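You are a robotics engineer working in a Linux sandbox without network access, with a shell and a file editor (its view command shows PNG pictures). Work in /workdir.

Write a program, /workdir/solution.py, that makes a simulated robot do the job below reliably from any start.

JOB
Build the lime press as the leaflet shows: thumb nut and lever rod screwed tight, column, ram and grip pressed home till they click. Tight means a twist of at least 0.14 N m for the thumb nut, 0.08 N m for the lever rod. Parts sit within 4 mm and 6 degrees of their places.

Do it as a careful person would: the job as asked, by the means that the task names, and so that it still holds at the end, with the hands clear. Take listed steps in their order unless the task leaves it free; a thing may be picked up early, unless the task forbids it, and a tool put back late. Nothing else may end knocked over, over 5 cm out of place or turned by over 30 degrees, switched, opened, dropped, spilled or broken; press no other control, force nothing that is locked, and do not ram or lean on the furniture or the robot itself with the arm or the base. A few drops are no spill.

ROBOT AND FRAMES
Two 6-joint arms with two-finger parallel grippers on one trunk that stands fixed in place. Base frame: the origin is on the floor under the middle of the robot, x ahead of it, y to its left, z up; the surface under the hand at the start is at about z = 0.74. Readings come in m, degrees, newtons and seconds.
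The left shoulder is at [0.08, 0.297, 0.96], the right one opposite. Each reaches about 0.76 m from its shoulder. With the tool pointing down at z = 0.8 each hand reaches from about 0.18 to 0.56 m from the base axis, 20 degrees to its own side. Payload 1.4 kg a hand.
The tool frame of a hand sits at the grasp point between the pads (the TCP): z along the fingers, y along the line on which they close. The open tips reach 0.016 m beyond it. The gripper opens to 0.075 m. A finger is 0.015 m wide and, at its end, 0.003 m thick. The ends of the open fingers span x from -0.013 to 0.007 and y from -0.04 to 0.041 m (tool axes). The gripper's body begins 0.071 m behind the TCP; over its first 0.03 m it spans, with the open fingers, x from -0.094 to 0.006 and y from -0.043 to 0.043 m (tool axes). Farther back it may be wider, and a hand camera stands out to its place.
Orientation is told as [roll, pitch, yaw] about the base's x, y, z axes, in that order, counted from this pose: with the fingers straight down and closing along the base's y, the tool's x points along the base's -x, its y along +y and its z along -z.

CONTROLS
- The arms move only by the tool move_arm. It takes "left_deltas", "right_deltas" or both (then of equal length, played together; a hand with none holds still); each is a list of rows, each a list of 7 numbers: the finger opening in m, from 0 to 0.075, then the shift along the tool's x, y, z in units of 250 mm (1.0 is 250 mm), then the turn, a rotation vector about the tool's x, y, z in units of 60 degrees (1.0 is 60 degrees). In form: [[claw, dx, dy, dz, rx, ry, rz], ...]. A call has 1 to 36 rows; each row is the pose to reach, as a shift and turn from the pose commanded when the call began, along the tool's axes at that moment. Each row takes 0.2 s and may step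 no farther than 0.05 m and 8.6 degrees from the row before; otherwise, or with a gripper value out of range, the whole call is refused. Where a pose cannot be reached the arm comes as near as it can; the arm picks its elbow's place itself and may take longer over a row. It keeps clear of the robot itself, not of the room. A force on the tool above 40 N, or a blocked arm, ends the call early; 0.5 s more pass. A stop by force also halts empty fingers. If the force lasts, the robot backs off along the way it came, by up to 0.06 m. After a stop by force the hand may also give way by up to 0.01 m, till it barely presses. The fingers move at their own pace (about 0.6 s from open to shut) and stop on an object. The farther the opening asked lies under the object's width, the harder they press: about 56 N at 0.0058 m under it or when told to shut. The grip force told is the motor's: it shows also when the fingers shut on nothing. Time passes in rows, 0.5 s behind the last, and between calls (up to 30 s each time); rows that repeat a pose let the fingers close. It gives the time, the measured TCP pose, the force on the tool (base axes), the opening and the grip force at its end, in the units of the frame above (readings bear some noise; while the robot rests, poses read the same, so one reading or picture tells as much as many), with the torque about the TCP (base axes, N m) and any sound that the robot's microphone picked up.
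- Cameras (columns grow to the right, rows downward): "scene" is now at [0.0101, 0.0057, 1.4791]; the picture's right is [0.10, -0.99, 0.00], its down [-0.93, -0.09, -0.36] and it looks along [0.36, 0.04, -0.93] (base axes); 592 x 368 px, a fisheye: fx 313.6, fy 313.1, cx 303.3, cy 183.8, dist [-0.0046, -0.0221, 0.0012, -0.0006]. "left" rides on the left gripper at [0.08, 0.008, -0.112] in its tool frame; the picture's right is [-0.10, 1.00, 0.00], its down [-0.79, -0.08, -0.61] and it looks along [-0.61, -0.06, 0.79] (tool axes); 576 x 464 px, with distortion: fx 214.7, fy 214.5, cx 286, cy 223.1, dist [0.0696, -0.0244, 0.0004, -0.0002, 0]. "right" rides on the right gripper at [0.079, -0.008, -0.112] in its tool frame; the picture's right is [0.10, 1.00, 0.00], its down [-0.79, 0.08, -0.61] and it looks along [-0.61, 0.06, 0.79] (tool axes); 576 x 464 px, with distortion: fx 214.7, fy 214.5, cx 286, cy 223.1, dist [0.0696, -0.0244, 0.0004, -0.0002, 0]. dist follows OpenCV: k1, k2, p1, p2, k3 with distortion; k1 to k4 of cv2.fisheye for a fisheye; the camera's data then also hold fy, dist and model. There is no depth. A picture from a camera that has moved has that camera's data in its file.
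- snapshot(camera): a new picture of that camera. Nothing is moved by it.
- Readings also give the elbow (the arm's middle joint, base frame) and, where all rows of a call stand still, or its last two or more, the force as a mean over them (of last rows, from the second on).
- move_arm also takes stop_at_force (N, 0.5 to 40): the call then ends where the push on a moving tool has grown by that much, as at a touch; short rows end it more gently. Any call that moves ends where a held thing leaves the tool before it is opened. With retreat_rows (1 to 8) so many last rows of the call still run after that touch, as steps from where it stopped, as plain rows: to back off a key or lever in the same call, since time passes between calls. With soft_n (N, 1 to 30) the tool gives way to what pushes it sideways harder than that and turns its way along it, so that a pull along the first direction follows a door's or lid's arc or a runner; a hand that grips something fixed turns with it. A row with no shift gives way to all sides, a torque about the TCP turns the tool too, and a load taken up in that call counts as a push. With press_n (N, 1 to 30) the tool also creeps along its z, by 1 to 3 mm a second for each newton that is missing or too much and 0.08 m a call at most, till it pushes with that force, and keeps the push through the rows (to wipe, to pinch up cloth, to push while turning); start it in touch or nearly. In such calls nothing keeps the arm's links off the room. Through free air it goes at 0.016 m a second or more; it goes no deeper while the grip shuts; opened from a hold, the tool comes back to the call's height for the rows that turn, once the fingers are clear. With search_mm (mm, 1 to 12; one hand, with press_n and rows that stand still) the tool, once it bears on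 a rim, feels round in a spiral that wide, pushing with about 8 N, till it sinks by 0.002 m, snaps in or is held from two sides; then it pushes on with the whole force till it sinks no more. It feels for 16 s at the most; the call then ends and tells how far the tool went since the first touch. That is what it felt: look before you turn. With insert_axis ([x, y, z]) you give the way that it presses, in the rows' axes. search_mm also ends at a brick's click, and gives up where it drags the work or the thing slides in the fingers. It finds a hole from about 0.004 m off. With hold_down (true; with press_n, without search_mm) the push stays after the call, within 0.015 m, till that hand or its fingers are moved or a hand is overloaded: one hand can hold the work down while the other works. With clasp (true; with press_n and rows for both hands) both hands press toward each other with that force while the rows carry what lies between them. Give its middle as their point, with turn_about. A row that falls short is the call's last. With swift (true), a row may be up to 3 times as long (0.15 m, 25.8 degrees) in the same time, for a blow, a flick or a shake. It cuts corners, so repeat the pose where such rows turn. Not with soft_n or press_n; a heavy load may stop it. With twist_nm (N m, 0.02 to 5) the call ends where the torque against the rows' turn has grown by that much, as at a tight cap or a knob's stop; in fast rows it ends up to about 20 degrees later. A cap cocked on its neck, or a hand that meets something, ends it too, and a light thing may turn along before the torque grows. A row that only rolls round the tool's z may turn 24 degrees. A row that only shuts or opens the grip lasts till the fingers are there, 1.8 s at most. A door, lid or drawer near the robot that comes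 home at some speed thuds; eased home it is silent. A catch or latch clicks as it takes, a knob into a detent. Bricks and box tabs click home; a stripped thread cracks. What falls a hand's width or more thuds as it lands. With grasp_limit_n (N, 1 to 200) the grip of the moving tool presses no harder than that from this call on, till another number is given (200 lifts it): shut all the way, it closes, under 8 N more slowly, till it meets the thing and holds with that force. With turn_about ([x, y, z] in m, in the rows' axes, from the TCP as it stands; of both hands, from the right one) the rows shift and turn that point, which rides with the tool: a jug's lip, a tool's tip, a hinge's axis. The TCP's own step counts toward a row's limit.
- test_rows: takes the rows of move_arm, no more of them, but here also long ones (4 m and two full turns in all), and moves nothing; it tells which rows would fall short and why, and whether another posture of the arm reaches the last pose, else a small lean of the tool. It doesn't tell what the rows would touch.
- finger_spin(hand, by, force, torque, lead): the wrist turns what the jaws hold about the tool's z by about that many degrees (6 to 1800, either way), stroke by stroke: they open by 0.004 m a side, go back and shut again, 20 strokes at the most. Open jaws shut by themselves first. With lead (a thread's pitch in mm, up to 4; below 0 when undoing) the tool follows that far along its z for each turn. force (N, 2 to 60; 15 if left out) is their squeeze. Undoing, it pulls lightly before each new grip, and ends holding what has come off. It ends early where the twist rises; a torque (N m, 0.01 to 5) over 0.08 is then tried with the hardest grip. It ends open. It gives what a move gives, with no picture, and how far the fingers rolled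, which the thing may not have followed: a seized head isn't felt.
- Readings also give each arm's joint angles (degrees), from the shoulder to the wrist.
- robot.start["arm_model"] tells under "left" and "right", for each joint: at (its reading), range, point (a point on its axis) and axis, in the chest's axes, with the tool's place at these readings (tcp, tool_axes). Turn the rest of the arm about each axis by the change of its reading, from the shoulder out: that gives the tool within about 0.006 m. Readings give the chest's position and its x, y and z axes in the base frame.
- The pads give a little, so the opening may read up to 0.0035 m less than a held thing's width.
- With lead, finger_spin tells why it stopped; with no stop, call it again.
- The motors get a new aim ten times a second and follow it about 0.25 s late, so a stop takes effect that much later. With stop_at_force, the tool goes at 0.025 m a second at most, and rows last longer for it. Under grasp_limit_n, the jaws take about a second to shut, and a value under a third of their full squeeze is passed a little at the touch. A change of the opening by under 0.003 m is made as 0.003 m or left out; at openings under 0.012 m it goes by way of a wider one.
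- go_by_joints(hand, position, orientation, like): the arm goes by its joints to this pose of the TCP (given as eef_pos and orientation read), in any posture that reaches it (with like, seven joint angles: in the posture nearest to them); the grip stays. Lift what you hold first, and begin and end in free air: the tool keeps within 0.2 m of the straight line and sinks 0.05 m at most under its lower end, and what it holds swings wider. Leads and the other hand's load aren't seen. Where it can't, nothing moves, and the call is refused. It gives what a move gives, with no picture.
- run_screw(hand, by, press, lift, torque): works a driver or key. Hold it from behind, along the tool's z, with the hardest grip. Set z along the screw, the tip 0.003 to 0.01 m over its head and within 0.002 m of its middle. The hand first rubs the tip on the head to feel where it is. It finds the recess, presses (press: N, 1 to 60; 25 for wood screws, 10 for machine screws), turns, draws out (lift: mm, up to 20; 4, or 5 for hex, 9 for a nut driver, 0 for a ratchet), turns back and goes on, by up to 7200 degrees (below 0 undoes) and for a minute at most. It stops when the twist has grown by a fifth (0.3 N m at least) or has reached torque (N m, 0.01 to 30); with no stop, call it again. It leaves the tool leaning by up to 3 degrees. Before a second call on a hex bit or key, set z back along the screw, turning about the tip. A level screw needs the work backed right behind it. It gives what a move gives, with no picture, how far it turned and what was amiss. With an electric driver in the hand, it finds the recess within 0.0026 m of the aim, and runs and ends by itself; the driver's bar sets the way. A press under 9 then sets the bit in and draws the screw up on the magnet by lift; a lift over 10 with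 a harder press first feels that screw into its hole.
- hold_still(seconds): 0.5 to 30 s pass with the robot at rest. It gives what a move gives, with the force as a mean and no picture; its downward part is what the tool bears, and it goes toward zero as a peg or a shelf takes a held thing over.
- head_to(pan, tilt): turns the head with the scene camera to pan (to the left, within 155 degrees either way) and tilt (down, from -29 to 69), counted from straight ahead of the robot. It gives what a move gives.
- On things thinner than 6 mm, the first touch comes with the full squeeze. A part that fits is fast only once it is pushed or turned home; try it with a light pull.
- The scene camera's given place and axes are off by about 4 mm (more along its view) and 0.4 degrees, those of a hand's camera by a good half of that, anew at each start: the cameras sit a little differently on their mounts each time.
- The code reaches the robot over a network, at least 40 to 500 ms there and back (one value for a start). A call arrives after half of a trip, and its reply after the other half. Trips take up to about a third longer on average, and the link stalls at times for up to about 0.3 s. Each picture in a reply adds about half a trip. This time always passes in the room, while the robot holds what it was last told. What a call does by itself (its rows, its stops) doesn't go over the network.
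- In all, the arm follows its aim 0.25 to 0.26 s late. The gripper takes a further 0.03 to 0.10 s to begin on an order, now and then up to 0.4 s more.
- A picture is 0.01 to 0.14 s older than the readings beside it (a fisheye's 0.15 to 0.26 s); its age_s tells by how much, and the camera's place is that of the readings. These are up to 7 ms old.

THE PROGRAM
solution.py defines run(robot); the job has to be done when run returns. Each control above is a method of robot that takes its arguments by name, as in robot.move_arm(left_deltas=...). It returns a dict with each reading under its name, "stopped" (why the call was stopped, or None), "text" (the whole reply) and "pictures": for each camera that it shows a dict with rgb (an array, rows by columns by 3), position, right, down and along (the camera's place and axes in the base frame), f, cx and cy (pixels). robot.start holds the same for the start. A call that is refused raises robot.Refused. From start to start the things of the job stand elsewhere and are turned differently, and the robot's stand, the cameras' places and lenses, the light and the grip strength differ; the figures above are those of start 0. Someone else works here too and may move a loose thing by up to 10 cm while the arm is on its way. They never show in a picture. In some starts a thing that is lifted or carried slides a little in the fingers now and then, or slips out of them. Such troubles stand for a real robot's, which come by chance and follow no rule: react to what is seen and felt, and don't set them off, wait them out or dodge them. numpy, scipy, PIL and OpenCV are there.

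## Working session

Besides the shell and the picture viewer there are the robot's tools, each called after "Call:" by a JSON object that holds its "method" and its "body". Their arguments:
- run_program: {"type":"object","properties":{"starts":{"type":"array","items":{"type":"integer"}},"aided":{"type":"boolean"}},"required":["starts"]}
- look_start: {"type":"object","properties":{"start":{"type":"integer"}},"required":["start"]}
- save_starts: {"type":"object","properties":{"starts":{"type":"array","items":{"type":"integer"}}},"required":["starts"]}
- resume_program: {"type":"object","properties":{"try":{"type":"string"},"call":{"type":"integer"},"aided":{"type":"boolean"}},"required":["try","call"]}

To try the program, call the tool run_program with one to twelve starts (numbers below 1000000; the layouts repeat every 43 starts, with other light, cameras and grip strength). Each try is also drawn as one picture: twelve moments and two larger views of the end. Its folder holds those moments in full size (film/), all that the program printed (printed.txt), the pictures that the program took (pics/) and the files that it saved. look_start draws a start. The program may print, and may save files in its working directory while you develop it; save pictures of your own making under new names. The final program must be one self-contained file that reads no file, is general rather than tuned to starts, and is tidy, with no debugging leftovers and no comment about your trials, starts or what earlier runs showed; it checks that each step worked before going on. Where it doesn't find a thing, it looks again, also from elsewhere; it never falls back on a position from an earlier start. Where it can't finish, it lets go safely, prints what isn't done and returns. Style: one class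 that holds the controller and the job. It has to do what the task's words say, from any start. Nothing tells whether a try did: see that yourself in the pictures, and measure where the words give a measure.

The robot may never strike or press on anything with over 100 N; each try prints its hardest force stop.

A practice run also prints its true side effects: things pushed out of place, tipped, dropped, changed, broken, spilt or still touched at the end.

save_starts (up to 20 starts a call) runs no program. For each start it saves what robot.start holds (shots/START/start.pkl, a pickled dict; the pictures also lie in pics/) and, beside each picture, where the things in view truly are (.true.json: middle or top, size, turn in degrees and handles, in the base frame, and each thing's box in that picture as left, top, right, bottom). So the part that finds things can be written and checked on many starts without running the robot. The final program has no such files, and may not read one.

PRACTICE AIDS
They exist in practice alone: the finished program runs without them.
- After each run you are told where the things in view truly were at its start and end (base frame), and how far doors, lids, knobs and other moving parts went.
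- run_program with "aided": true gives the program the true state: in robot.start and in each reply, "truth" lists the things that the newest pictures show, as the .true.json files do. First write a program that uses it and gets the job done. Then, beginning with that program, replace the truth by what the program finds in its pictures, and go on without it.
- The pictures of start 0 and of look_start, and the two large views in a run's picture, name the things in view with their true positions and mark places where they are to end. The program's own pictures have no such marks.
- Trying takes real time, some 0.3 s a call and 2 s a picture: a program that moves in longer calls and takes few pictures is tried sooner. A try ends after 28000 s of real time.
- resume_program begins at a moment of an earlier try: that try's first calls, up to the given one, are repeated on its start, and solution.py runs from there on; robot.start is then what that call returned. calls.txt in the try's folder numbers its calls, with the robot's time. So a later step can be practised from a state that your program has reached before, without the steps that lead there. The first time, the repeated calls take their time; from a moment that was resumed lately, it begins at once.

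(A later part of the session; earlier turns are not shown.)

```bash
cd /workdir && cat src/b_shapes.py && cat dev/devbot.py && cat dev/build.sh dev/x13.py
```

```text
# ------------------------------------------------------------------ shapes
# An edge is sampled as rows of point and direction. A solid is a box or a cone:
# (is round, x, y, half length, half width, bottom, top, narrowing per height).

def line(a, b):
    a, b = np.array(a, float), np.array(b, float)
    count = max(2, int(norm(b - a) / 2) - 1)
    steps = np.arange(1, count + 1)[:, None] / (count + 1)
    return np.hstack([a + steps * (b - a), np.tile((b - a) / norm(b - a), (count, 1))])


def circle(r, z, x=0, y=0, first=0, last=360):
    count = max(4, int((last - first) * DEG * r / 2))
    a = (first + (last - first) * (np.arange(count) + 0.5) / count) * DEG
    return np.stack([x + r * np.cos(a), y + r * np.sin(a), z + 0 * a, -np.sin(a), np.cos(a), 0 * a], 1)


def rectangle(hx, hy, z, x=0, y=0, r=0):
    edges = [line((x + s * (hx - r), y + s * hy, z), (x - s * (hx - r), y + s * hy, z)) for s in (1, -1)]
    edges += [line((x + s * hx, y - s * (hy - r), z), (x + s * hx, y + s * (hy - r), z)) for s in (1, -1)]
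    if r:
        edges += [circle(r, z, x + a * (hx - r), y + b * (hy - r), 90 * k, 90 * k + 90)
                  for k, (a, b) in enumerate(((1, 1), (-1, 1), (-1, -1), (1, -1)))]
    return np.vstack(edges)


def square(half, z, x=0, y=0):
    return rectangle(half, half, z, x, y)


def corners(half, z0, z1, x=0, top=None):
    top = top or half
    return np.vstack([line((x + a * half, b * half, z0), (x + a * top, b * top, z1))
                      for a in (-1, 1) for b in (-1, 1)])


def box(hx, hy, z0, z1, x=0, y=0, taper=0):
    return (0, x, y, hx, hy, z0, z1, taper / (z1 - z0))


def cone(r0, r1, z0, z1, x=0, y=0):
    return (1, x, y, r0, r0, z0, z1, (r0 - r1) / (z1 - z0))


def turned(*profile):
    """Cones along a profile of (radius, height)."""
    return [cone(r0, r1, z0, z1) for (r0, z0), (r1, z1) in zip(profile, profile[1:]) if z1 > z0]


def shape(solids, edges=(), fillet=None):
    """A fillet is (centre line, radius) of a rounded upper edge, which shows only as an outline."""
    solids = np.array(solids, float) * [1, MM, MM, MM, MM, MM, MM, 1]
    low = np.c_[solids[:, 1:3] - solids[:, 3:5], solids[:, 5]].min(0)
    high = np.c_[solids[:, 1:3] + solids[:, 3:5], solids[:, 6]].max(0)
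    return Record(solids=solids, edges=np.vstack([np.zeros((0, 6)), *edges]) * [MM, MM, MM, 1, 1, 1], fillet=fillet,
                  middle=(low + high) / 2, size=high - low, skin=skin(solids), hulls=[skin([s]) for s in solids])


def skin(solids):
    """Points on the surface of solids."""
    points = []
    for is_round, x, y, hx, hy, z0, z1, taper in solids:
        for z in np.linspace(z0, z1, 2 + int((z1 - z0) / 0.02)):
            less = taper * (z - z0)
            count = 8 + 8 * int(max(hx, hy) / 0.016)
            a = np.arange(count) * 2 * np.pi / count
            ring = np.c_[np.cos(a), np.sin(a)]
            ring = ring if is_round else ring / np.abs(ring).max(1)[:, None]
            points.append(np.c_[ring * (hx - less, hy - less) + (x, y), np.full(count, z)])
    return np.vstack(points)


def distance(solids, points):
    """Distance of points from the nearest solid, negative inside."""
    is_round, x, y, hx, hy, z0, z1, taper = solids.T
    dx, dy, z = np.abs(points[..., :1] - x), np.abs(points[..., 1:2] - y), points[..., 2:]
    less = taper * (np.clip(z, z0, z1) - z0)
    a = np.where(is_round, np.hypot(dx, dy), dx) - hx + less
    b = np.where(is_round, -1, dy - hy + less)
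    c = np.maximum(z0 - z, z - z1)
    outside = np.sqrt(np.maximum(a, 0) ** 2 + np.maximum(b, 0) ** 2 + np.maximum(c, 0) ** 2)
    return (outside + np.minimum(np.maximum(np.maximum(a, b), c), 0)).min(-1)


def hidden(solids, points, eye, grow=-0.25 * MM):
    """Which points have a solid between them and the eye."""
    ray = eye - points + 1e-12
    result = np.zeros(len(points), bool)
    for is_round, x, y, hx, hy, z0, z1, taper in solids:
        a, b = (z0 - grow - points[:, 2]) / ray[:, 2], (z1 + grow - points[:, 2]) / ray[:, 2]
        enter, leave = np.maximum(np.minimum(a, b), 0), np.minimum(np.maximum(a, b), 1)
        px, py = points[:, 0] - x, points[:, 1] - y
        less, rate = taper * (points[:, 2] - z0) - grow, taper * ray[:, 2]
        if is_round:
            r = hx - less
            A = ray[:, 0] ** 2 + ray[:, 1] ** 2 - rate ** 2 + 1e-15
            B = px * ray[:, 0] + py * ray[:, 1] + r * rate
            t = np.array([enter, leave, np.clip(-B / A, enter, np.maximum(enter, leave))])
            result |= (enter < leave) & (((A * t + 2 * B) * t + px ** 2 + py ** 2 - r ** 2).min(0) < 0)
            continue
        for p, d, half in ((px, ray[:, 0], hx), (-px, -ray[:, 0], hx), (py, ray[:, 1], hy), (-py, -ray[:, 1], hy)):
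            t = (half - less - p) / (d + rate)
            leave = np.where(d + rate > 0, np.minimum(leave, t), leave)
            enter = np.where(d + rate < 0, np.maximum(enter, t), enter)
        result |= enter < leave
    return result


def contours(form, eye):
    """The edges of a shape and its outlines from this eye, without those that it hides itself."""
    edges = [form.edges]
    for is_round, x, y, r, _, z0, z1, taper in form.solids:
        cosine = (r - taper * (eye[2] - z0)) / (np.hypot(eye[0] - x, eye[1] - y) + 1e-9)
        if is_round and abs(cosine) < 1 and z1 - z0 > 2.5 * MM:
            for a in np.arctan2(eye[1] - y, eye[0] - x) + np.array([-1, 1]) * np.arccos(cosine):
                ends = [((x + radius * np.cos(a)) / MM, (y + radius * np.sin(a)) / MM, z / MM)
                        for radius, z in ((r, z0), (r - taper * (z1 - z0), z1))]
                edges.append(line(*ends) * [MM, MM, MM, 1, 1, 1])
    if form.fillet:
        middle, along = form.fillet[0][:, :3] * MM, form.fillet[0][:, 3:]
        normal = np.cross(along, eye - middle)
        normal *= np.sign(normal[:, 2:]) / norm(normal)[:, None]
        outward = (normal * np.cross(along, UP)).sum(1) > 0
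        edges.append(np.hstack([middle + form.fillet[1] * MM * normal, along])[outward])
    edges = np.vstack(edges)
    return edges[~hidden(form.solids, edges[:, :3], eye)]


def resting_poses(form, symmetry):
    """The ways in which a shape can lie on the table over the origin, upright first."""
    centre = form.skin.mean(0)
    faces = ConvexHull(form.skin - centre).equations
    stable = faces[(-faces[:, 3:] * faces[:, :3] @ faces[:, :3].T + faces[:, 3]).max(1) < 0.3 * MM]
    downs = [-UP]
    for down in stable[np.argsort(-stable[:, 3]), :3]:
        down = down if symmetry else np.array([norm(down[:2]), 0, down[2]])
        if all(norm(down - other if symmetry == 1 else down[2:] - other[2:]) > 0.35 for other in downs):
            downs.append(down)
    poses = []
    for down in downs:
        T = pose(rot=Rotation.align_vectors([-UP], [down])[0].as_matrix())
        poses.append(shifted(T, [*-apply(T, form.middle)[:2], TABLE - apply(T, form.skin)[:, 2].min()]))
    return poses


SHAPES = {
    "base": shape(
        [box(59, 63, 0, 19), box(83, 39, 0, 19), box(77, 57, 0, 19), box(18.5, 18.5, 20, 47.2, 50, taper=2.7),
         cone(28.4, 28.4, 20, 26.2, -25)],
        [square(18.5, 20, 50), square(15.8, 47.6, 50), square(9.6, 47.3, 50), corners(18.5, 20, 47.6, 50, 15.8),
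         circle(28.4, 26.2, -25), circle(25, 26.2, -25), circle(28.4, 20, -25)],
        fillet=(rectangle(80.9, 60.9, 16.5, r=22.5), 3.5)),
    "holder": shape(
        [box(105, 34, 0, 14), box(14.8, 14.8, 14, 54, -72), cone(22, 22, 14, 36, -6),
         cone(9.7, 9.7, 14, 40, 48), cone(9.7, 9.7, 14, 36, 88)],
        [rectangle(108, 36, 14, r=8), rectangle(108, 36, 0, r=8), square(14.8, 54, -72), square(14.8, 14, -72),
         corners(14.8, 14, 54, -72), circle(22, 14, -6), circle(9.7, 40, 48), circle(9.7, 14, 48),
         circle(9.7, 36, 88), circle(9.7, 14, 88)]),
    "leaflet": shape([box(1, 212, 0, 302), box(30, 212, 30, 302, 30)]),
    "column": shape(
        [box(9, 9, 0, 184), box(13, 13, 72, 80), cone(4, 4, 184, 198)],
        [corners(9, 2, 72), corners(9, 80, 182), square(9, 1), square(13, 72), square(13, 80), corners(13, 72, 80),
         square(9, 183), circle(3.3, 198)]),
    "cup": shape(
        turned((24, 0), (25.7, 54)),
        [circle(25.7, 53.9), circle(24, 0.1)]),
    "ring arm": shape(
        [box(16, 16, 0, 34), box(15, 11, 0, 9, -30), cone(33, 33, 0, 9, -75)],
        [square(16, 34), square(16, 0), square(9.5, 34), corners(16, 0, 34), circle(26.6, 9, -75)]
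        + [circle(33, z, -75, 0, 20, 340) for z in (0, 9)]
        + [line((-44, y, z), (-16, y, z)) for y in (-11, 11) for z in (0, 9)]),
    "funnel": shape(
        turned((4.8, 0), (4.8, 7.2), (25, 17.1), (25, 28), (28.1, 28), (28.1, 40)),
        [circle(27.5, 40), circle(28.1, 28), circle(25, 17.1), circle(4.8, 0)]),
    "strainer": shape(
        turned((25, 0), (25, 5.5), (28.4, 5.5), (28.4, 17), (11.5, 17), (3, 25)),
        [circle(28, 17), circle(28.4, 5.5), circle(25, 0)]),
    "dome": shape(
        turned((22.8, 0), (23.2, 10), (22.4, 18), (18.6, 24), (13.5, 28.5), (9.4, 28.5), (9.4, 40)),
        [circle(22.8, 0), circle(9.3, 40), circle(6.4, 40), circle(9.4, 28.6)]),
    "sleeve": shape(
        [box(13, 13, 0, 38)],
        [square(13, 38), square(13, 0), square(10, 38), corners(13, 0, 38)]),
    "gear head": shape(
        [box(15.7, 15.7, 0, 32), box(30, 12.7, 2.3, 31, -45), cone(14, 14, 0, 32, -75),
         box(12, 12, 2.7, 10.2, -40, -26), cone(11, 11, 10.2, 30, -40, -26)],
        [square(15.7, 32), square(15.7, 0), square(9.3, 32), corners(15.7, 0, 32), circle(5, 31, -75),
         circle(11, 30, -40, -26), circle(4.5, 29, -40, -26), square(12, 2.7, -40, -26), square(12, 10.2, -40, -26)]
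        + [circle(14, z, -75, 0, 65, 295) for z in (0, 32)]
        + [line((-69, y, z), (-16, y, z)) for y in (-12.7, 12.7) for z in (2.3, 31)]),
    "nut": shape(
        turned((9.1, 0), (9.1, 3.6), (13.5, 3.6), (13.5, 14.8), (11.1, 17.4)),
        [circle(9.1, 0), circle(13.5, 3.6), circle(13.5, 14.8), circle(11.1, 17.4)]),
    "ram": shape(
        turned((4.9, 0), (4.9, 72.2), (8.9, 72.2), (8.9, 83.8), (6.9, 86)),
        [circle(8.9, 72.2), circle(8.9, 83.8), circle(6.9, 86), circle(3.6, 0)]),
    "rod": shape(
        turned((4, 0), (4, 26), (8, 26), (8, 56), (4.8, 56), (4.8, 96), (3.2, 98)),
        [circle(8, 26), circle(8, 56), circle(3.2, 98), circle(3.2, 0)]),
    "grip": shape(
        turned((10.7, 0), (12.3, 49.2), (6.9, 53.9)),
        [circle(10.3, 0), circle(6.9, 53.9)]),
}

# A finger in slices across the tool's z: (z, least x, thickness); its flat side lies at x = 6.
FINGER = np.array([(16, -5, 3.5), (8, -10, 5.2), (0, -17, 6.5), (-10, -26.4, 8.5), (-20, -36, 12.8),
                   (-30, -49, 16.9), (-38, -62, 21), (-45, -110, 25), (-58, -110, 25)]) * MM
HAND_BOXES = np.array([[(-96, -44, -100), (6, 44, -64)], [(-75, -31, -195), (-13, 31, -100)]]) * MM


def finger_outline(opening):
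    """The fingertips as the hand's own camera sees them, in the tool frame."""
    edges = []
    for side in (-1, 1):
        y = side * opening / 2 / MM
        outer = [(6, y + side * thick, z) for z, _, thick in FINGER[:6] / MM]
        inner = [(least, y + side * max(0, -z) * 0.075, z) for z, least, _ in FINGER[:5] / MM]
        edges += [line(a, b) for path in (outer, inner) for a, b in zip(path, path[1:])]
        edges.append(line((6, y, 17.9), (6, y + 3 * side, 17.9)))
    return shape([box(31, 31, -195, -100, -44)], edges)


def finger_slices(opening):
    """Corner points of both fingers, by finger and slice."""
    return np.array([[[(x, side * (opening / 2 + t), z) for x in (least, 6 * MM) for t in (0, thick)]
                      for z, least, thick in FINGER] for side in (-1, 1)])


@functools.lru_cache(None)
def hand_balls(opening):
    """The hand as balls (x, y, z, radius) in the tool frame."""
    balls = []
    for side, z in itertools.product((-1, 1), np.r_[15, 10, 5, 0, -6, -12, -19, -26, -33, -40, -51] * MM):
        least, thick = (np.interp(-z, -FINGER[:, 0], FINGER[:, k]) for k in (1, 2))
        r = min(thick / 2, 7 * MM)
        for x in np.linspace(least + r, 6 * MM - r, 2 + int(-least / (r + 8 * MM))):
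            balls += [(x, side * (opening / 2 + y), z, r) for y in {r, thick - r}]
    for x, y in itertools.product(np.linspace(-79, -9, 5), np.linspace(-27, 27, 4)):
        balls.append((x * MM, y * MM, -0.081, 0.019))
    balls += [(-0.044, 0, z, 0.034) for z in (-0.11, -0.14, -0.17)]
    balls += [(x, 0, -0.12, 0.008) for x in np.arange(0, 0.07, 0.012)] + [(0.088, 0, -0.12, 0.022)]
    return np.array(balls)


def is_pinched(form, T, opening):
    """Whether a shape at this pose in the tool frame still lies against the pads."""
    pad = [(x, opening / 2, z) for z in np.arange(-20, 19, 2) * MM
           for x in np.arange(np.interp(-z, -FINGER[:, 0], FINGER[:, 1]), 6.1 * MM, 2 * MM)]
    return distance(form.solids, apply(inv(T), pad)).min() < 2.5 * MM


# ================= development layer
import pickle, base64, time, traceback, sys
np.set_printoptions(precision=2, suppress=True, linewidth=200)
TRUE = {'press base': 'base', 'square column': 'column', 'juice cup': 'cup', 'ring arm': 'ring arm', 'funnel': 'funnel', 'strainer cone': 'strainer',
        'pressing dome': 'dome', 'spacer sleeve': 'sleeve', 'gear head': 'gear head', 'thumb nut': 'nut', 'ram': 'ram', 'lever rod': 'rod', 'lever grip': 'grip', 'parts holder': 'holder', 'leaflet': 'leaflet'}
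MID = {'ring arm': (-46, 0), 'gear head': (-36, -11)}
U = np.array([1e3, 1e3, 1e3, 57.3, 57.3, 57.3])
def true_pose(t):
    n = TRUE[t['name']]; yaw = (t['yaw'] + (0 if n == 'holder' else 90)) * DEG
    if n == 'grip' and t['foot_top_z'][1] - t['foot_top_z'][0] < 0.04:
        return pose(t['centre'], rotation((0, 0, yaw)) @ rotation((0, np.pi / 2, 0))) @ pose((0, 0, -0.027))
    return upright(*t['centre'][:2], t['foot_top_z'][0], yaw) @ pose((*(-np.array(MID.get(n, (0, 0))) * MM), 0))
class Spy:
    def __init__(s, robot): s.r = robot; s.start = robot.start; s.Refused = robot.Refused; s.n = 0; s.truth = {}; s.note(robot.start); s.trace = []
    def note(s, r):
        for t in r.get('truth') or []:
            if t['name'] in TRUE and not (t['name'] in ('parts holder', 'leaflet') and t['centre'][1] > 0.33): s.truth[TRUE[t['name']]] = dict(t, n=s.n)
    def __getattr__(s, k):
        def call(**kw):
            r = getattr(s.r, k)(**kw); s.n += 1; s.note(r)
            extra = [l for l in r['text'].split('\n') if not l.startswith(('left', 'right', 'chest', 'head', 'time', 'stops so'))] if k != 'snapshot' else []
            if 'out of reach' in r['text']: extra = [l for l in r['text'].split('\n') if 'reach' in l]
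            if extra: log('   >>', s.n, extra)
            return r
        return call
TRACE = []
LOG = open('log.txt', 'w')
def log(*a): print(*a, file=LOG, flush=True)
class Dev(PressBuilder):
    keep = True
    def __init__(s, robot):
        super().__init__(Spy(robot))
    def look(s, arm):
        v = super().look(arm)
        if s.keep: s.dump(v, arm.side)
        return v
    def overview(s, pan=0):
        v = super().overview(pan); s.dump(v, 'scene'); return v
    def dump(s, v, side):
        pickle.dump(dict(view={k: x for k, x in vars(v).items() if k not in ('tones', 'arm')}, side=side, state={k: x for k, x in vars(s).items() if k not in ('robot', 'reply', 'trace')}, why=sys._getframe(3).f_code.co_name + ' ' + sys._getframe(2).f_code.co_name, widths={k: x for k, x in s.reply.items() if 'width' in k}, things=dict(s.things), built=list(s.built), racked=list(s.racked), truth={k: t for k, t in s.robot.truth.items() if t['n'] == s.robot.n},
                         arms={h: (s.tool(a), s.width(a), a.held and dict(vars(a.held))) for h, a in s.arms.items()}), open(f'v{s.robot.n:04d}.pkl', 'wb'))
    def fit_things(s, view, names, frame, cov, places=None):
        r = super().fit_things(view, names, frame, cov, places); s.fits = getattr(s, 'fits', []) + ['%s%.0f/%d' % (names[0][:2] if names[0] != 'base' else 'P', r.share * 100, r.count)]; return r
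    def send(s, arm, aims, **options):
        q0 = arm.q
        try: return super().send(arm, aims, **options)
        finally: TRACE.append(dict(n=s.robot.n, side=arm.side, who=sys._getframe(2).f_code.co_name, q0=q0, aim=arm.aim, q=arm.q, heading=arm.heading, bias=arm.bias.copy(), friction=arm.friction, F=s.reply[arm.side + '_contact_force'], M=s.reply[arm.side + '_moment'], w=s.width(arm), grip=s.reply[arm.side + '_gripper_force'], held=arm.held and (arm.held.name, arm.held.pose), tool=s.tool(arm)))
    def check_hold(s, arm, view):
        s.flush(); before = arm.held.pose; super().check_hold(arm, view); n = arm.held.name; t = s.robot.truth.get(n)
        off = t and t['n'] >= s.robot.n - 1 and apply(inv(s.things['base']) @ s.tool(arm) @ arm.held.pose, SHAPES[n].middle) - apply(inv(s.true_base()), t['centre'])
        f = s.flush()
        if arm.held.pose is not before or (off is not False and off is not None and norm(off) > 0.004): log('   HOLD', s.robot.n, n, 'slid', short(untwist(arm.held.pose @ inv(before)) * U), 'error', off is not False and off is not None and short(off * 1e3), t and t['tilt'], f)
    def flush(s):
        f, s.fits = getattr(s, 'fits', []), []
        return ' '.join(f[-10:])
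    def save(s, tag):
        pickle.dump(TRACE, open('trace.pkl', 'wb')); state = {k: v for k, v in vars(s).items() if k not in ('robot', 'reply')}
        pickle.dump(state, open(f"state_{tag.replace(' ', '')}_{s.robot.n}.pkl", 'wb')); log('== state', tag, s.robot.n, 't', s.reply.get('time_s'))
    @classmethod
    def resumed(cls, robot, blob, n):
        s = cls.__new__(cls); vars(s).update(pickle.loads(base64.b64decode(blob))); s.robot = Spy(robot); s.robot.n = n; s.reply = robot.start
        if 'left_eef_pos' not in s.reply: s.take_reply(s.robot.hold_still(seconds=0.5))
        return s
    def true_base(s):
        b = s.things['base']; return upright(round(b[0, 3] / 0.05 + 0.1) * 0.05 - 0.005, round((b[1, 3] - 0.03) / 0.05) * 0.05 + 0.03, TABLE)
    def error(s, n):
        t = s.robot.truth.get(n)
        if t is None or n not in s.things: return None
        return short((apply(inv(s.things['base']) @ s.things[n], SHAPES[n].middle) - apply(inv(s.true_base()), t['centre'])) * 1e3) + ('' if t['n'] >= s.robot.n - 1 else 'old')
    def survey(s):
        if 'base' in s.things: return
        super().survey(); s.flush(); log('survey', {n: s.error(n) for n in (*MATERIAL, 'cup', 'strainer', 'dome', 'nut')}, 'leaflet' in s.things); s.save('survey')
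    def sight_load(s, arm, touching=False):
        s.flush(); r = super().sight_load(arm, touching); log('   load', s.robot.n, 'touch' * touching, 'est', s.where(arm), 'true', s.true_off(arm.held.name), s.flush()); return r
    def where(s, arm): return short(untwist(inv(s.things['base'] @ PARTS[arm.held.name].seat) @ s.tool(arm) @ arm.held.pose) * U)
    def true_off(s, n):
        t = s.robot.truth.get(n)
        if t is None or t['n'] < s.robot.n - 1: return None
        return '%s yaw %d tilt %d' % (short((inv(s.true_base() @ PARTS[n].seat) @ np.r_[t['centre'], 1])[:3] * 1e3 - (*MID.get(n, (0, 0)), SHAPES[n].size[2] * 500)), t['yaw'] + 90, t['tilt'])
    def confirm(s, name, T, views, doubt=6):
        r = super().confirm(name, T, views, doubt); s.fits = getattr(s, 'fits', []) + ['%s~%.2f' % (name, r.share)]; return r
    def sight_part(s, arm, name):
        before = s.error(name); s.flush()
        try: super().sight_part(arm, name)
        finally: log('   part', s.robot.n, name, 'error', before, '->', s.error(name), s.flush())
    def search(s, name):
        log('   search', name, s.robot.n, s.robot.truth.get(name)); s.save('search'); super().search(name); log('   found', s.error(name), 'tilt %.0f' % (tilt_of(s.things[name]) / DEG), s.robot.truth.get(name))
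    def tell(s, arm, tag, pic=False):
        log('  ', tag, s.robot.n, s.where(arm), 'F', s.reply[arm.side + '_contact_force'], 'w', s.width(arm), *((s.look(s.other(arm)) and s.true_off(arm.held.name),) if pic else ()))
    def plan(s, name, early=False):
        t = time.process_time(); p = super().plan(name, early)
        if p: log('---', name, 'early' * early, p.arm.side, p.take.kind, 'score %.1f' % p.score, 'stop', None if p.stop is None else short(untwist(p.stop) * U), 'cpu %.1f' % (time.process_time() - t), 't', s.reply.get('time_s'))
        return p
    def probe(s, arm, aside):
        super().probe(arm, aside); s.tell(arm, 'probe')
    def sinks(s, arm):
        r = super().sinks(arm)
        return r
    def stir(s, arm, *a, **k):
        super().stir(arm, *a, **k); s.tell(arm, 'stir')
    def lower(s, arm):
        s.save(arm.held.name + 'in'); super().lower(arm); s.tell(arm, 'lowered', bool(s.robot.truth))
    def wind(s, arm, goal):
        m = super().wind(arm, goal)
        if s.robot.truth: s.keep, k = False, s.keep; s.look(arm); s.keep = k
        log('   swing %.0f h %.2f' % (goal / DEG, s.unscrewed[arm.held.name] * 1e3), s.where(arm), 'M %.2f' % m, s.reply[arm.side + '_contact_force'], 'w', s.width(arm), s.true_off(arm.held.name))
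        return m
    def regrip(s, arm, angle, squeeze):
        super().regrip(arm, angle, squeeze)
        if s.robot.truth and s.random.random() < 0.25:
            v = s.look(arm); r = s.measure([v], s.things['gear head'], {}, arm); log('   swing regrip hand error', s.where(arm), short((r.places[arm.side] - s.tool(arm))[:3, 3] * 1e3))
    overtighten = 0
    def screw(s, arm):
        super().screw(arm); log('   swing tight'); low, high = s.swing_room(arm)
        for k in range(s.overtighten):
            if s.turn_of(arm) < low + 3 * DEG: s.regrip(arm, 0, 200)
            s.wind(arm, s.turn_of(arm) - 3 * DEG)
    def press(s, arm, force, rows=3):
        r = super().press(arm, force, rows); s.tell(arm, 'press %g' % force); return r
    def is_seated(s, arm, name):
        s.flush(); r = super().is_seated(arm, name)
        log('   seated', name, r, short(untwist(inv(s.things['base'] @ PARTS[name].seat) @ s.things[name]) * U), 'true', s.true_off(name), s.flush()); return r
    def recover(s, arm):
        if arm.side == 'left': log('!!! trouble', s.robot.n, sys.exc_info()[1]); s.save('trouble')
        super().recover(arm)
    def install(s, name):
        if name in s.built: return
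        super().install(name); s.save(name)
def short(v): return '[' + ' '.join('%.1f' % x for x in v) + ']'
def begin(robot):
    return Dev.resumed(robot, BLOB, CALL) if BLOB else Dev(robot)
#!/bin/bash
# build.sh experiment.py [state.pkl]
cd /workdir; cat src/[a-z]_*.py dev/devbot.py > solution.py
if [ -n "$2" ]; then n=$(basename $2 .pkl | sed 's/.*_//'); echo "BLOB='$(base64 -w0 $2)'; CALL=$n" >> solution.py; else echo "BLOB=None" >> solution.py; fi
cat $1 >> solution.py; python3 -m py_compile solution.py
def run(robot):
    s = begin(robot)
    try: s.build()
    except Exception: log(traceback.format_exc()); print('FAILED', s.built[-1:])
    s.overview(); log('END', s.reply['time_s'], {n: s.true_off(n) for n in PARTS})
```

```bash
cd /workdir && cat src/c_vision.py
```

```text
# ------------------------------------------------------------------ pictures

def project(view, points):
    """Pixels of points given in the camera's frame."""
    depth = np.maximum(points[..., 2], 1e-3)
    x, y, d = points[..., 0] / depth, points[..., 1] / depth, view.dist
    r2 = x * x + y * y + 1e-18
    if view.fisheye:
        t = np.arctan(np.sqrt(r2))
        scale = t * np.polyval([*d[::-1], 1], t * t) / np.sqrt(r2)
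        u, v = x * scale, y * scale
    else:
        r2 = np.minimum(r2, 3.2)
        scale = 1 + r2 * (d[0] + r2 * (d[1] + r2 * d[4]))
        u = x * scale + 2 * d[2] * x * y + d[3] * (r2 + 2 * x * x)
        v = y * scale + d[2] * (r2 + 2 * y * y) + 2 * d[3] * x * y
    return np.stack([u, v], -1) * view.focal + view.centre


def make_view(picture):
    rgb = np.ascontiguousarray(picture["rgb"][..., :3])
    red, green, blue = cv2.split(cv2.GaussianBlur(rgb.astype(np.float32), (0, 0), 0.5))
    axes = Rotation.from_matrix(np.array([picture["right"], picture["down"], picture["along"]]).T)
    return Record(rgb=rgb, tones=np.dstack([(red + green + blue) / 3, 1.5 * (green - red), red - blue]),
                  focal=np.array([picture["f"], picture["fy"]]), centre=np.array([picture["cx"], picture["cy"]]),
                  dist=picture["dist"], fisheye=picture["model"] == "fisheye",
                  pose=pose(picture["position"], axes.as_matrix()),
                  free=cv2.copyMakeBorder(np.ones((rgb.shape[0] - 8, rgb.shape[1] - 8), np.uint8), 4, 4, 4, 4, 0))


def block_out(view, points, grow=2):
    """Marks what a convex body, given by its corners in the world, covers in the picture."""
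    points = apply(inv(view.pose), points)
    steps = np.linspace(0, 1, 4)[:, None, None, None]
    points = (points[:, None] * steps + points[None] * (1 - steps)).reshape(-1, 3)
    points = points[points[:, 2] > 0.3 * norm(points)]
    if len(points) > 2:
        hull = cv2.convexHull(project(view, points).round().astype(np.int32))
        cv2.fillConvexPoly(view.free, hull, 0)
        cv2.polylines(view.free, [hull], True, 0, 2 * grow)


def block_out_hand(view, tool, opening):
    for finger in finger_slices(opening):
        for k in range(len(finger) - 1):
            block_out(view, apply(tool, finger[k:k + 2].reshape(-1, 3)))
    for ends in HAND_BOXES:
        block_out(view, apply(tool, list(itertools.product(*ends.T))))


def is_free(view, points):
    """Whether points in the camera's frame show in the picture, with no hand before them."""
    u, v = project(view, points).round().astype(int).T
    rows, columns = view.free.shape
    return (points[:, 2] > 0.02) & (view.free[np.clip(v, 0, rows - 1), np.clip(u, 0, columns - 1)] > 0)


def visible_edges(view, bodies, others=()):
    """World rows of point and direction on the edges of (shape, pose) bodies that the view should show."""
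    eye, found = view.pose[:3, 3], []
    for form, T in bodies:
        edges = contours(form, apply(inv(T), eye))
        edges = np.hstack([apply(T, edges[:, :3]), edges[:, 3:] @ T[:3, :3].T])
        edges = edges[is_free(view, apply(inv(view.pose), edges[:, :3]))]
        for other, place in (*bodies, *others):
            if other is not form:
                back = inv(place)
                edges = edges[~hidden(other.solids, apply(back, edges[:, :3]), apply(back, eye))]
        found.append(edges)
    return np.vstack(found)


def edge_profiles(view, edges, frame, reach):
    """For each edge point: the contrast at offsets across it, and its pixels of travel per twist of frame."""
    to_camera = inv(view.pose)
    points = apply(to_camera, edges[:, :3])
    pixels = project(view, points)
    slope = np.stack([project(view, points + 1e-5 * axis) - pixels for axis in to_camera[:3, :3].T], -1) / 1e-5
    along = (slope @ edges[:, 3:, None])[..., 0]
    along /= norm(along)[:, None] + 1e-9
    across = along[:, ::-1] * [1, -1]
    pull = (across[:, None] @ slope)[:, 0]
    travel = np.hstack([pull @ frame[:3, :3], np.cross(edges[:, :3] - frame[:3, 3], pull) @ frame[:3, :3]])
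    offsets = np.arange(-2 * reach - 1, 2 * reach + 2) / 2
    tones = 0
    for step in (-1, 0, 1):
        at = (pixels[:, None] + across[:, None] * offsets[:, None] + along[:, None] * step).astype(np.float32)
        tones = tones + cv2.remap(view.tones, at, None, cv2.INTER_CUBIC, borderMode=cv2.BORDER_REPLICATE) / 3
    light = uniform_filter1d(tones[..., 0], 9, axis=1)[:, 1:-1] + 20
    return offsets[1:-1], norm(tones[:, 2:] - tones[:, :-2]) / light, travel


def search_twist(offsets, contrast, travel, cov):
    """The twist that lays most edge points on contrast, found by narrowing down random trials."""
    random = np.random.default_rng(0)
    strength, rows = contrast / (contrast + 0.05), np.arange(len(travel))
    mean, root, rarity = np.zeros(6), np.linalg.cholesky(cov), np.linalg.inv(cov)
    for blur in offsets[-1] * np.array([0.3, 0.2, 0.14, 0.1, 0.07, 0.05, 0.03]) + 0.4:
        smooth = gaussian_filter1d(maximum_filter1d(strength, int(blur) + 1, axis=1), blur, axis=1)
        trials = mean + random.standard_normal((1500, 6)) @ root.T
        at = np.clip((2 * (trials @ travel.T - offsets[0]) + 0.5).astype(int), 0, len(offsets) - 1)
        score = smooth[rows, at].mean(1) - 0.002 * (trials @ rarity * trials).sum(1)
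        best = trials[np.argsort(-score)[:70]]
        mean, root = best.mean(0), np.linalg.cholesky(1.5 * np.cov(best.T) + 1e-6 * cov)
    return mean


def fit(view, bodies, frame, cov, others=()):
    """Lays the edges of (shape, pose) bodies on the picture's, moving them together by a twist of frame.

    cov is what is believed of that twist beforehand. The result holds the twist, the information that
    the picture gives about it, the share of the edges that was found (in all, and of those that lie
    across the vertical), and how many were looked for.
    """
    step, rarity = np.zeros(6), np.linalg.inv(cov)
    result = Record(step=step, info=np.zeros((6, 6)), share=0.0, across=0.0, count=0)
    reach, searches = 24, 0
    for window in (0, 0, 3, 2, 2):
        moved = frame @ twist(step)
        edges = visible_edges(view, [(form, moved @ inv(frame) @ T) for form, T in bodies], others)
        if len(edges) < 12:
            return result
        edges = edges[::1 + len(edges) // 500]
        offsets, contrast, travel = edge_profiles(view, edges, moved, window or reach)
        if not window:
            left = cov * (0.1 if searches else 1)
            doubt = np.sqrt(np.percentile((travel @ left * travel).sum(1), 90))
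            if doubt > 0.8:
                keep = np.abs(offsets) <= 3 * doubt + 2
                step = step + search_twist(offsets[keep], contrast[:, keep], travel, left)
            reach, searches = int(min(24, doubt + 4)), searches + 1
            continue
        before, here, after = contrast[:, :-2], contrast[:, 1:-1], contrast[:, 2:]
        peaks = here * (here >= before) * (here > after) * np.exp(-(offsets[1:-1] / window) ** 2)
        k, rows = peaks.argmax(1), np.arange(len(edges))
        a, b, c = before[rows, k], here[rows, k], after[rows, k]
        gap = offsets[1:-1][k] + 0.5 * np.clip(0.5 * (a - c) / (a - 2 * b + c - 1e-9), -0.5, 0.5)
        trust = (peaks[rows, k] > 0) * (b > 0.015) * b / (b + 0.04)
        change = np.zeros(6)
        for _ in range(6):
            weight = trust / (1 + ((gap - travel @ change) / (0.25 * window)) ** 2)
            scaled = travel.T * weight / 0.4 ** 2 / max(3, len(edges) / 40)
            info = scaled @ travel
            change = np.linalg.solve(info + rarity, scaled @ gap - rarity @ step)
        step = step + change
    across = np.average(weight, weights=np.abs(travel[:, :3] @ frame[2, :3]))
    return Record(step=step, info=info, share=weight.mean(), across=across, count=len(edges))


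def range_doubt(view, form, T, frame):
    """One picture judges distance by size, so a small error of a shape puts it far off along the ray."""
    ray = frame[:3, :3].T @ (apply(T, form.middle) - view.pose[:3, 3]) * 0.9 * MM / np.sort(form.size)[1]
    return block_diag(np.outer(ray, ray), np.zeros((3, 3))) + spread(0.15, 0.02)


# ------------------------------------------------------------------ the table from above

CELL = 0.002
AREA = np.array([(0.1, -0.62), (0.95, 0.72)])


def from_above(view, height):
    """The picture laid on a level plane over the table (rows along x, columns along y), and what of it shows."""
    x, y = np.meshgrid(*(np.arange(a, b, CELL) for a, b in AREA.T), indexing="ij")
    at = project(view, apply(inv(view.pose), np.dstack([x, y, np.full_like(x, TABLE + height)]))).astype(np.float32)
    return (cv2.remap(view.rgb, at, None, cv2.INTER_LINEAR).astype(np.float32),
            cv2.remap(view.free, at, None, cv2.INTER_NEAREST) > 0)


def is_green(rgb):
    return rgb[..., 1] > 1.17 * np.maximum(rgb[..., 0], rgb[..., 2]) + 2


def blobs(mask):
    """The table positions of the cells of each connected patch."""
    count, labels = cv2.connectedComponents(mask.astype(np.uint8))
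    return [np.argwhere(labels == k) * CELL + AREA[0] for k in range(1, count)]


def find_base(view):
    """The base is the one large green plate; gives its pose, or None."""
    rgb, shown = from_above(view, 0.018)
    green = cv2.morphologyEx((is_green(rgb) & shown).astype(np.uint8), cv2.MORPH_CLOSE, np.ones((7, 7)))
    best = Record(share=0.3, pose=None)
    for cells in blobs(cv2.morphologyEx(green, cv2.MORPH_OPEN, np.ones((25, 25)))):
        if not 0.015 < len(cells) * CELL ** 2 < 0.028:
            continue
        long_side = np.linalg.eigh(np.cov(cells.T))[1][:, 1]
        for sense in (1, -1):
            T = upright(*cells.mean(0), TABLE, np.arctan2(sense * long_side[1], sense * long_side[0]))
            seen = fit(view, [(SHAPES["base"], T)], T, spread(np.array([5, 5, 0.01]), np.array([0.01, 0.01, 4])))
            if seen.share > best.share:
                best = Record(share=seen.share, pose=level(T @ twist(seen.step)))
    return best.pose


# ------------------------------------------------------------------ finding loose things

BENCH = np.array([(-0.245, -0.4), (0.53, 0.48)])
LEAN = 28 * DEG


def pixels_of(view, points):
    return project(view, apply(inv(view.pose), points))


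def bench_grid(base, step):
    """Points on the part of the table that belongs to this job."""
    x, y = np.meshgrid(*(np.linspace(a, b, int((b - a) / step)) for a, b in BENCH.T))
    return apply(base, np.dstack([x, y, 0 * x]))


def materials(view, base):
    """Masks of what each pixel shows, judged by its tone against the table's wood."""
    tone = np.log(cv2.GaussianBlur(view.rgb.astype(np.float32), (0, 0), 0.6) + 4)
    points = bench_grid(base, 0.01).reshape(-1, 3)
    u, v = pixels_of(view, points[is_free(view, apply(inv(view.pose), points))]).round().astype(int).T
    red, green, blue = np.moveaxis(tone - np.median(tone[v, u], 0), -1, 0)
    light, painted = (red + green + blue) / 3, 2 * green - red - blue > 0.25
    apart = cv2.dilate(painted.astype(np.uint8), np.ones((3, 3))) == 0
    return {"green": painted, "brown": (green - red < -0.08) & (light < -0.2), "black": (light < -0.7) & apart,
            "steel": ((blue - red > 0.2) | (light < -0.7)) & apart}


def silhouette(view, form, T, depth=np.inf):
    """What a shape covers in the picture, each of its solids down to this depth under its top."""
    mask = np.zeros_like(view.free)
    for points in (apply(T, hull) for hull in form.hulls):
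        points[:, 2] = np.maximum(points[:, 2], points[:, 2].max() - depth)
        points = apply(inv(view.pose), points)
        if points[:, 2].min() > 0.02:
            cv2.fillConvexPoly(mask, cv2.convexHull((8 * project(view, points)).astype(np.int32)), 1, 8, 3)
    return mask


def find_leaflet(view, base):
    """The pose of the leaflet, from the border between its paper and the table; None if there is none."""
    masks = materials(view, base)
    paper = cv2.blur((masks["steel"] | masks["green"]).astype(np.float32), (3, 3))
    inside = [(0, y, 0.008) for y in np.linspace(-0.2, 0.2, 15)]
    inside += [(0, y, z) for y in (-0.204, 0.204) for z in np.linspace(0.02, 0.12, 5)]
    outside = np.array(inside) + ([(0, 0, -0.016)] * 15 + [(0, -0.014, 0)] * 5 + [(0, 0.014, 0)] * 5)
    places = np.array([(x, y, 0) for x in np.arange(0.1, 0.32, 0.004) for y in np.arange(-0.15, 0.3, 0.005)])
    best = Record(score=0.5, pose=None)
    for yaw in np.arange(-20, 21, 2) * DEG:
        T = base @ upright(0, 0, 0, yaw) @ pose(rot=rotation((0, LEAN, 0)))
        at = pixels_of(view, apply(T, np.vstack([inside, outside])) + places[:, None]).astype(np.float32)
        scores = cv2.remap(paper, at, None, cv2.INTER_LINEAR) @ np.repeat([1, -1], len(inside)) / len(inside)
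        if scores.max() > best.score:
            best = Record(score=scores.max(), pose=shifted(T, places[scores.argmax()]))
    return best.pose


def plane_point(view, pixel, height):
    """Where the ray through a pixel meets a level plane."""
    xy = (np.asarray(pixel) - view.centre) / view.focal
    for _ in range(12):
        xy += (pixel - project(view, np.r_[xy, 1])) / view.focal
    ray = view.pose[:3, :3] @ np.r_[xy, 1]
    return view.pose[:3, 3] + ray * (height - view.pose[2, 3]) / ray[2]


def open_table(view, base, bodies):
    """The pixels that show the bare table or something unknown on it."""
    grid, mask = bench_grid(base, 0.02), np.zeros_like(view.free)
    border = np.vstack([grid[0], grid[:, -1], grid[-1, ::-1], grid[::-1, 0]])
    cv2.fillPoly(mask, [pixels_of(view, border).round().astype(np.int32)], 1)
    for form, T in bodies:
        mask[cv2.dilate(silhouette(view, form, T), np.ones((5, 5))) > 0] = 0
    return mask & view.free


def patches(mask, least=14):
    """The larger connected patches of a mask, with small gaps and all holes filled."""
    mask = binary_fill_holes(cv2.morphologyEx(mask.astype(np.uint8), cv2.MORPH_CLOSE, np.ones((3, 3))))
    count, labels, stats, _ = cv2.connectedComponentsWithStats(
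        cv2.morphologyEx(mask.astype(np.uint8), cv2.MORPH_OPEN, np.ones((2, 2))))
    return [labels == k for k in range(1, count) if stats[k, cv2.CC_STAT_AREA] >= least]


def overlay(view, patch, shown, form, rest, depth):
    """Slides a shape in a resting pose over a patch; gives the best overlap and the pose at it."""
    middle = np.argwhere(patch).mean(0)[::-1]
    height = max(apply(rest, form.middle)[2], apply(rest, form.skin)[:, 2].max() - depth)
    mask = silhouette(view, form, shifted(rest, plane_point(view, middle, height) * (1, 1, 0)), depth)
    u, v, w, h = cv2.boundingRect(mask)
    reach = max(w, h) // 2
    windows = (np.pad(image, reach)[v:v + h + 2 * reach, u:u + w + 2 * reach] for image in (patch, shown))
    common, seen = (cv2.matchTemplate(window.astype(np.float32), mask[v:v + h, u:u + w].astype(np.float32),
                                      cv2.TM_CCORR) for window in windows)
    scores = common / (patch.sum() + np.maximum(0.85 * np.maximum(seen, 0.3 * mask.sum()) - common, 0))
    best = np.argwhere(scores > scores.max() - 0.01).mean(0)[::-1] - reach
    return scores.max(), shifted(rest, plane_point(view, middle + best, height) * (1, 1, 0))
```

```bash
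cd /workdir && cat src/a_geo.py && cat dev/off.py dev/tr.py dev/v7.py
```

```text
"""Builds the lime press with two soft arms, guided by the head and hand cameras.

Poses are 4 x 4 matrices in metres; shapes are written in millimetres. A part's
origin is the middle of its underside, and its x points from the cup to the column.
"""
import contextlib
import functools
import itertools
import re
from types import SimpleNamespace as Record

import cv2
import numpy as np
from scipy.linalg import block_diag
from scipy.ndimage import binary_fill_holes, gaussian_filter1d, maximum_filter1d, uniform_filter1d
from scipy.spatial import ConvexHull, cKDTree
from scipy.spatial.transform import Rotation

MM = 0.001
DEG = np.pi / 180
TABLE = 0.74
UP = np.array([0.0, 0.0, 1.0])
HANDS = ("left", "right")


# ------------------------------------------------------------------ poses

def rotation(v):
    """Matrix of a rotation vector."""
    return cv2.Rodrigues(np.array(v, float))[0]


def pose(xyz=(0, 0, 0), rot=None):
    T = np.eye(4)
    T[:3, 3] = xyz
    if rot is not None:
        T[:3, :3] = rot
    return T


def upright(x, y, z, yaw=0.0):
    return pose((x, y, z), rotation((0, 0, yaw)))


def twist(v):
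    return pose(v[:3], rotation(v[3:]))


def untwist(T):
    return np.r_[T[:3, 3], Rotation.from_matrix(T[:3, :3]).as_rotvec()]


def inv(T):
    return pose(-T[:3, :3].T @ T[:3, 3], T[:3, :3].T)


def apply(T, points):
    return np.asarray(points) @ T[:3, :3].T + T[:3, 3]


def shifted(T, step):
    return pose(T[:3, 3] + step, T[:3, :3])


def adjoint(T):
    """Carries a twist from the frame of T into the frame that T is given in."""
    R = T[:3, :3]
    return np.block([[R, np.cross(T[:3, 3], R.T).T], [np.zeros((3, 3)), R]])


def yaw_of(T):
    return np.arctan2(T[1, 0] - T[0, 1], T[0, 0] + T[1, 1])


def tilt_of(T):
    return np.arccos(np.clip(T[2, 2], -1, 1))


def level(T):
    return upright(*T[:3, 3], yaw_of(T))


def wrap(angle, period=2 * np.pi):
    return (angle + period / 2) % period - period / 2


def norm(v):
    return np.linalg.norm(v, axis=-1)


def spread(mm, deg):
    """Covariance of a twist from its standard deviations."""
    return np.diag(np.r_[np.ones(3) * mm * MM, np.ones(3) * deg * DEG] ** 2)


def carried(cov, T):
    """A covariance of twists of the frame T, in the frame that T is given in."""
    return adjoint(T) @ cov @ adjoint(T).T


def nudged(T, frame, step):
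    """A pose moved along with a twist of another frame."""
    return twist(untwist(frame @ twist(step) @ inv(frame) @ T))


def tool_pose(point, azimuth, pitch):
    """The tool at a point, leaning by pitch from straight down toward azimuth."""
    return pose(point, rotation((0, 0, azimuth)) @ rotation((0, np.pi - pitch, 0)))


# ------------------------------------------------------------------ the arm

AXES = (2, 1, 1, 1, 0, 2)
LINKS = np.array([(20, 0, 0), (0, 0, 264), (-60, 0, 245), (0, 0, 74), (0, 0, 0), (44, 0, 166.3)]) * MM
LOW = np.array([-145, -88, 2, -88, -88, -118]) * DEG
HIGH = np.array([145, 118, 175, 88, 88, 118]) * DEG
STIFFNESS = np.array([80.0, 80, 80, 10, 10, 10])
MASSES = np.array([0.0, 1.2, 1.0, 0.5, 0.4, 0.6])


def chain(q):
    """Frames of the six joints and of the tool, seen from the shoulder; q may hold many postures."""
    q = np.asarray(q)
    frames = np.zeros(q.shape[:-1] + (7, 4, 4))
    T = np.eye(4)
    for j, axis in enumerate(AXES):
        a, b = (axis + 1) % 3, (axis + 2) % 3
        turn = np.zeros(q.shape[:-1] + (4, 4)) + np.eye(4)
        turn[..., a, a] = turn[..., b, b] = np.cos(q[..., j])
        turn[..., b, a] = np.sin(q[..., j])
        turn[..., a, b] = -turn[..., b, a]
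        frames[..., j, :, :] = T = T @ turn
        T = T @ pose(LINKS[j])
    frames[..., 6, :, :] = T
    return frames


def joint_axes(frames):
    return np.stack([frames[..., j, :3, axis] for j, axis in enumerate(AXES)], -2)


def jacobian(q):
    frames = chain(q)
    axes = joint_axes(frames)
    return np.vstack([np.cross(axes, frames[6, :3, 3] - frames[:6, :3, 3]).T, axes.T])


def weight_torque(q):
    """What the arm's own weight does to each joint."""
    frames = chain(q)
    points = frames[..., :3, 3]
    middles = (points[..., :6, :] + points[..., 1:, :]) / 2
    beyond = np.triu(np.ones((6, 6))) * MASSES
    lever = beyond @ middles - beyond.sum(1)[:, None] * points[..., :6, :]
    return (np.cross(lever, -9.81 * UP) * joint_axes(frames)).sum(-1)


def posture(T):
    """Joint angles (elbow up) for tool poses seen from the shoulder; NaN where out of reach."""
    R = T[..., :3, :3]
    wrist = T[..., :3, 3] - R @ LINKS[5]
    swing = np.arctan2(wrist[..., 1], wrist[..., 0])
    c, s = np.cos(swing)[..., None], np.sin(swing)[..., None]
    out, across = c * R[..., 0, :] + s * R[..., 1, :], c * R[..., 1, :] - s * R[..., 0, :]
    lean = np.pi + np.arctan2(-out[..., 2], -R[..., 2, 2])
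    x = norm(wrist[..., :2]) - LINKS[0, 0] - LINKS[3, 2] * np.sin(lean)
    z = wrist[..., 2] - LINKS[3, 2] * np.cos(lean)
    upper, fore = norm(LINKS[1]), norm(LINKS[2])
    cosine = (x * x + z * z - upper ** 2 - fore ** 2) / (2 * upper * fore)
    bend = np.arccos(np.where(np.abs(cosine) <= 1, cosine, np.nan))
    shoulder = np.arctan2(x, z) - np.arctan2(fore * np.sin(bend), upper + fore * np.cos(bend))
    elbow = bend - np.arctan2(LINKS[2, 0], LINKS[2, 2])
    return np.stack([swing, shoulder, elbow, lean - shoulder - elbow,
                     -np.arcsin(np.clip(across[..., 2], -1, 1)), np.arctan2(across[..., 0], across[..., 1])], -1)


def leeway(q):
    """Angle left to the nearest joint end, a stretched elbow or a wrist over the shoulder."""
    room = np.minimum(q - LOW, HIGH - q).min(-1)
    wrist = norm(chain(np.nan_to_num(q))[..., 5, :2, 3])
    return np.nan_to_num(np.minimum(np.minimum(room, q[..., 2] - 24 * DEG), (wrist - 0.07) * 5), nan=-1)
"""offline access to logged views with the state at their time"""
from v5 import *
import copy, collections, os
exec(open('/workdir/dev/devbot.py').read().replace("open('log.txt', 'w')","open('/dev/null','w')"))
def case(f):
    d=load(f); s=PressBuilder.__new__(PressBuilder); vars(s).update(d['state']); s.reply=d['widths']; d['s']=s; d['f']=f[5:-4]
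    if d['side']!='scene': d['v'].arm=s.arms[d['side']]
    return d
def cases(pattern,why=''):
    for f in sorted(glob.glob(f'runs/{pattern}/v*.pkl')):
        d=pickle.load(open(f,'rb'))
        if why in d.get('why',''): yield case(f)
def true_base(s):
    b=s.things['base']; return upright(round(b[0,3]/0.05+0.1)*0.05-0.005,round((b[1,3]-0.03)/0.05)*0.05+0.03,TABLE)
def err(d,n,T=None):
    s=d['s']; t=d['truth'].get(n)
    if t is None: return None
    T=s.places()[n] if T is None else T
    return (apply(inv(s.things['base'])@T,SHAPES[n].middle)-apply(inv(true_base(s)),t['centre']))*1e3
from core import *
def trace(run): return pickle.load(open(f'runs/{run}/trace.pkl','rb'))
if __name__=='__main__':
    run,a,b=sys.argv[1],int(sys.argv[2]),int(sys.argv[3])
    T={int(l.split()[0]):l.split()[1] for l in open(f'runs/{run}/calls.txt') if l.split()[0].isdigit()}
    np.set_printoptions(precision=1)
    for t in trace(run):
        if a<=t['n']<=b: print(t['n'],T.get(t['n']),t['side'][0],t['who'][:8].ljust(8),'tcp',t['tool'][:3,3]*1e3,'lag',(t['aim']-t['q'])/DEG,'F',t['F'],'w %.1f g %.0f'%(t['w']*1e3,t['grip']),t['held'] and t['held'][0])
from v5 import *
def show(run,n,name,half=0.05,size=380,gain=1.5,draw=True):
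    d=load(f"runs/{run}/v{n:04d}.pkl"); v=d['v']
    T=d['things'].get(name)
    for h,(tool,w,held) in d['arms'].items():
        if held and held['name']==name: T=tool@held['pose']
    E=visible_edges(v,[(SHAPES[name],T)],[(SHAPES[k],P) for k,P in d['things'].items() if k!=name])
    return label(zoom(v,apply(T,SHAPES[name].middle),half,size,gain,[E] if draw else []),f'{run} {n} {name}')
if __name__=='__main__':
    a=sys.argv[1:]; draw=a[0]!='-'; a=a[0 if draw else 1:]
    cv2.imwrite('tmp/a.png',tile([show(x.split(':')[0],int(x.split(':')[1]),x.split(':')[2].replace('_',' '),*map(float,x.split(':')[3:]),draw=draw) for x in a],4))
```

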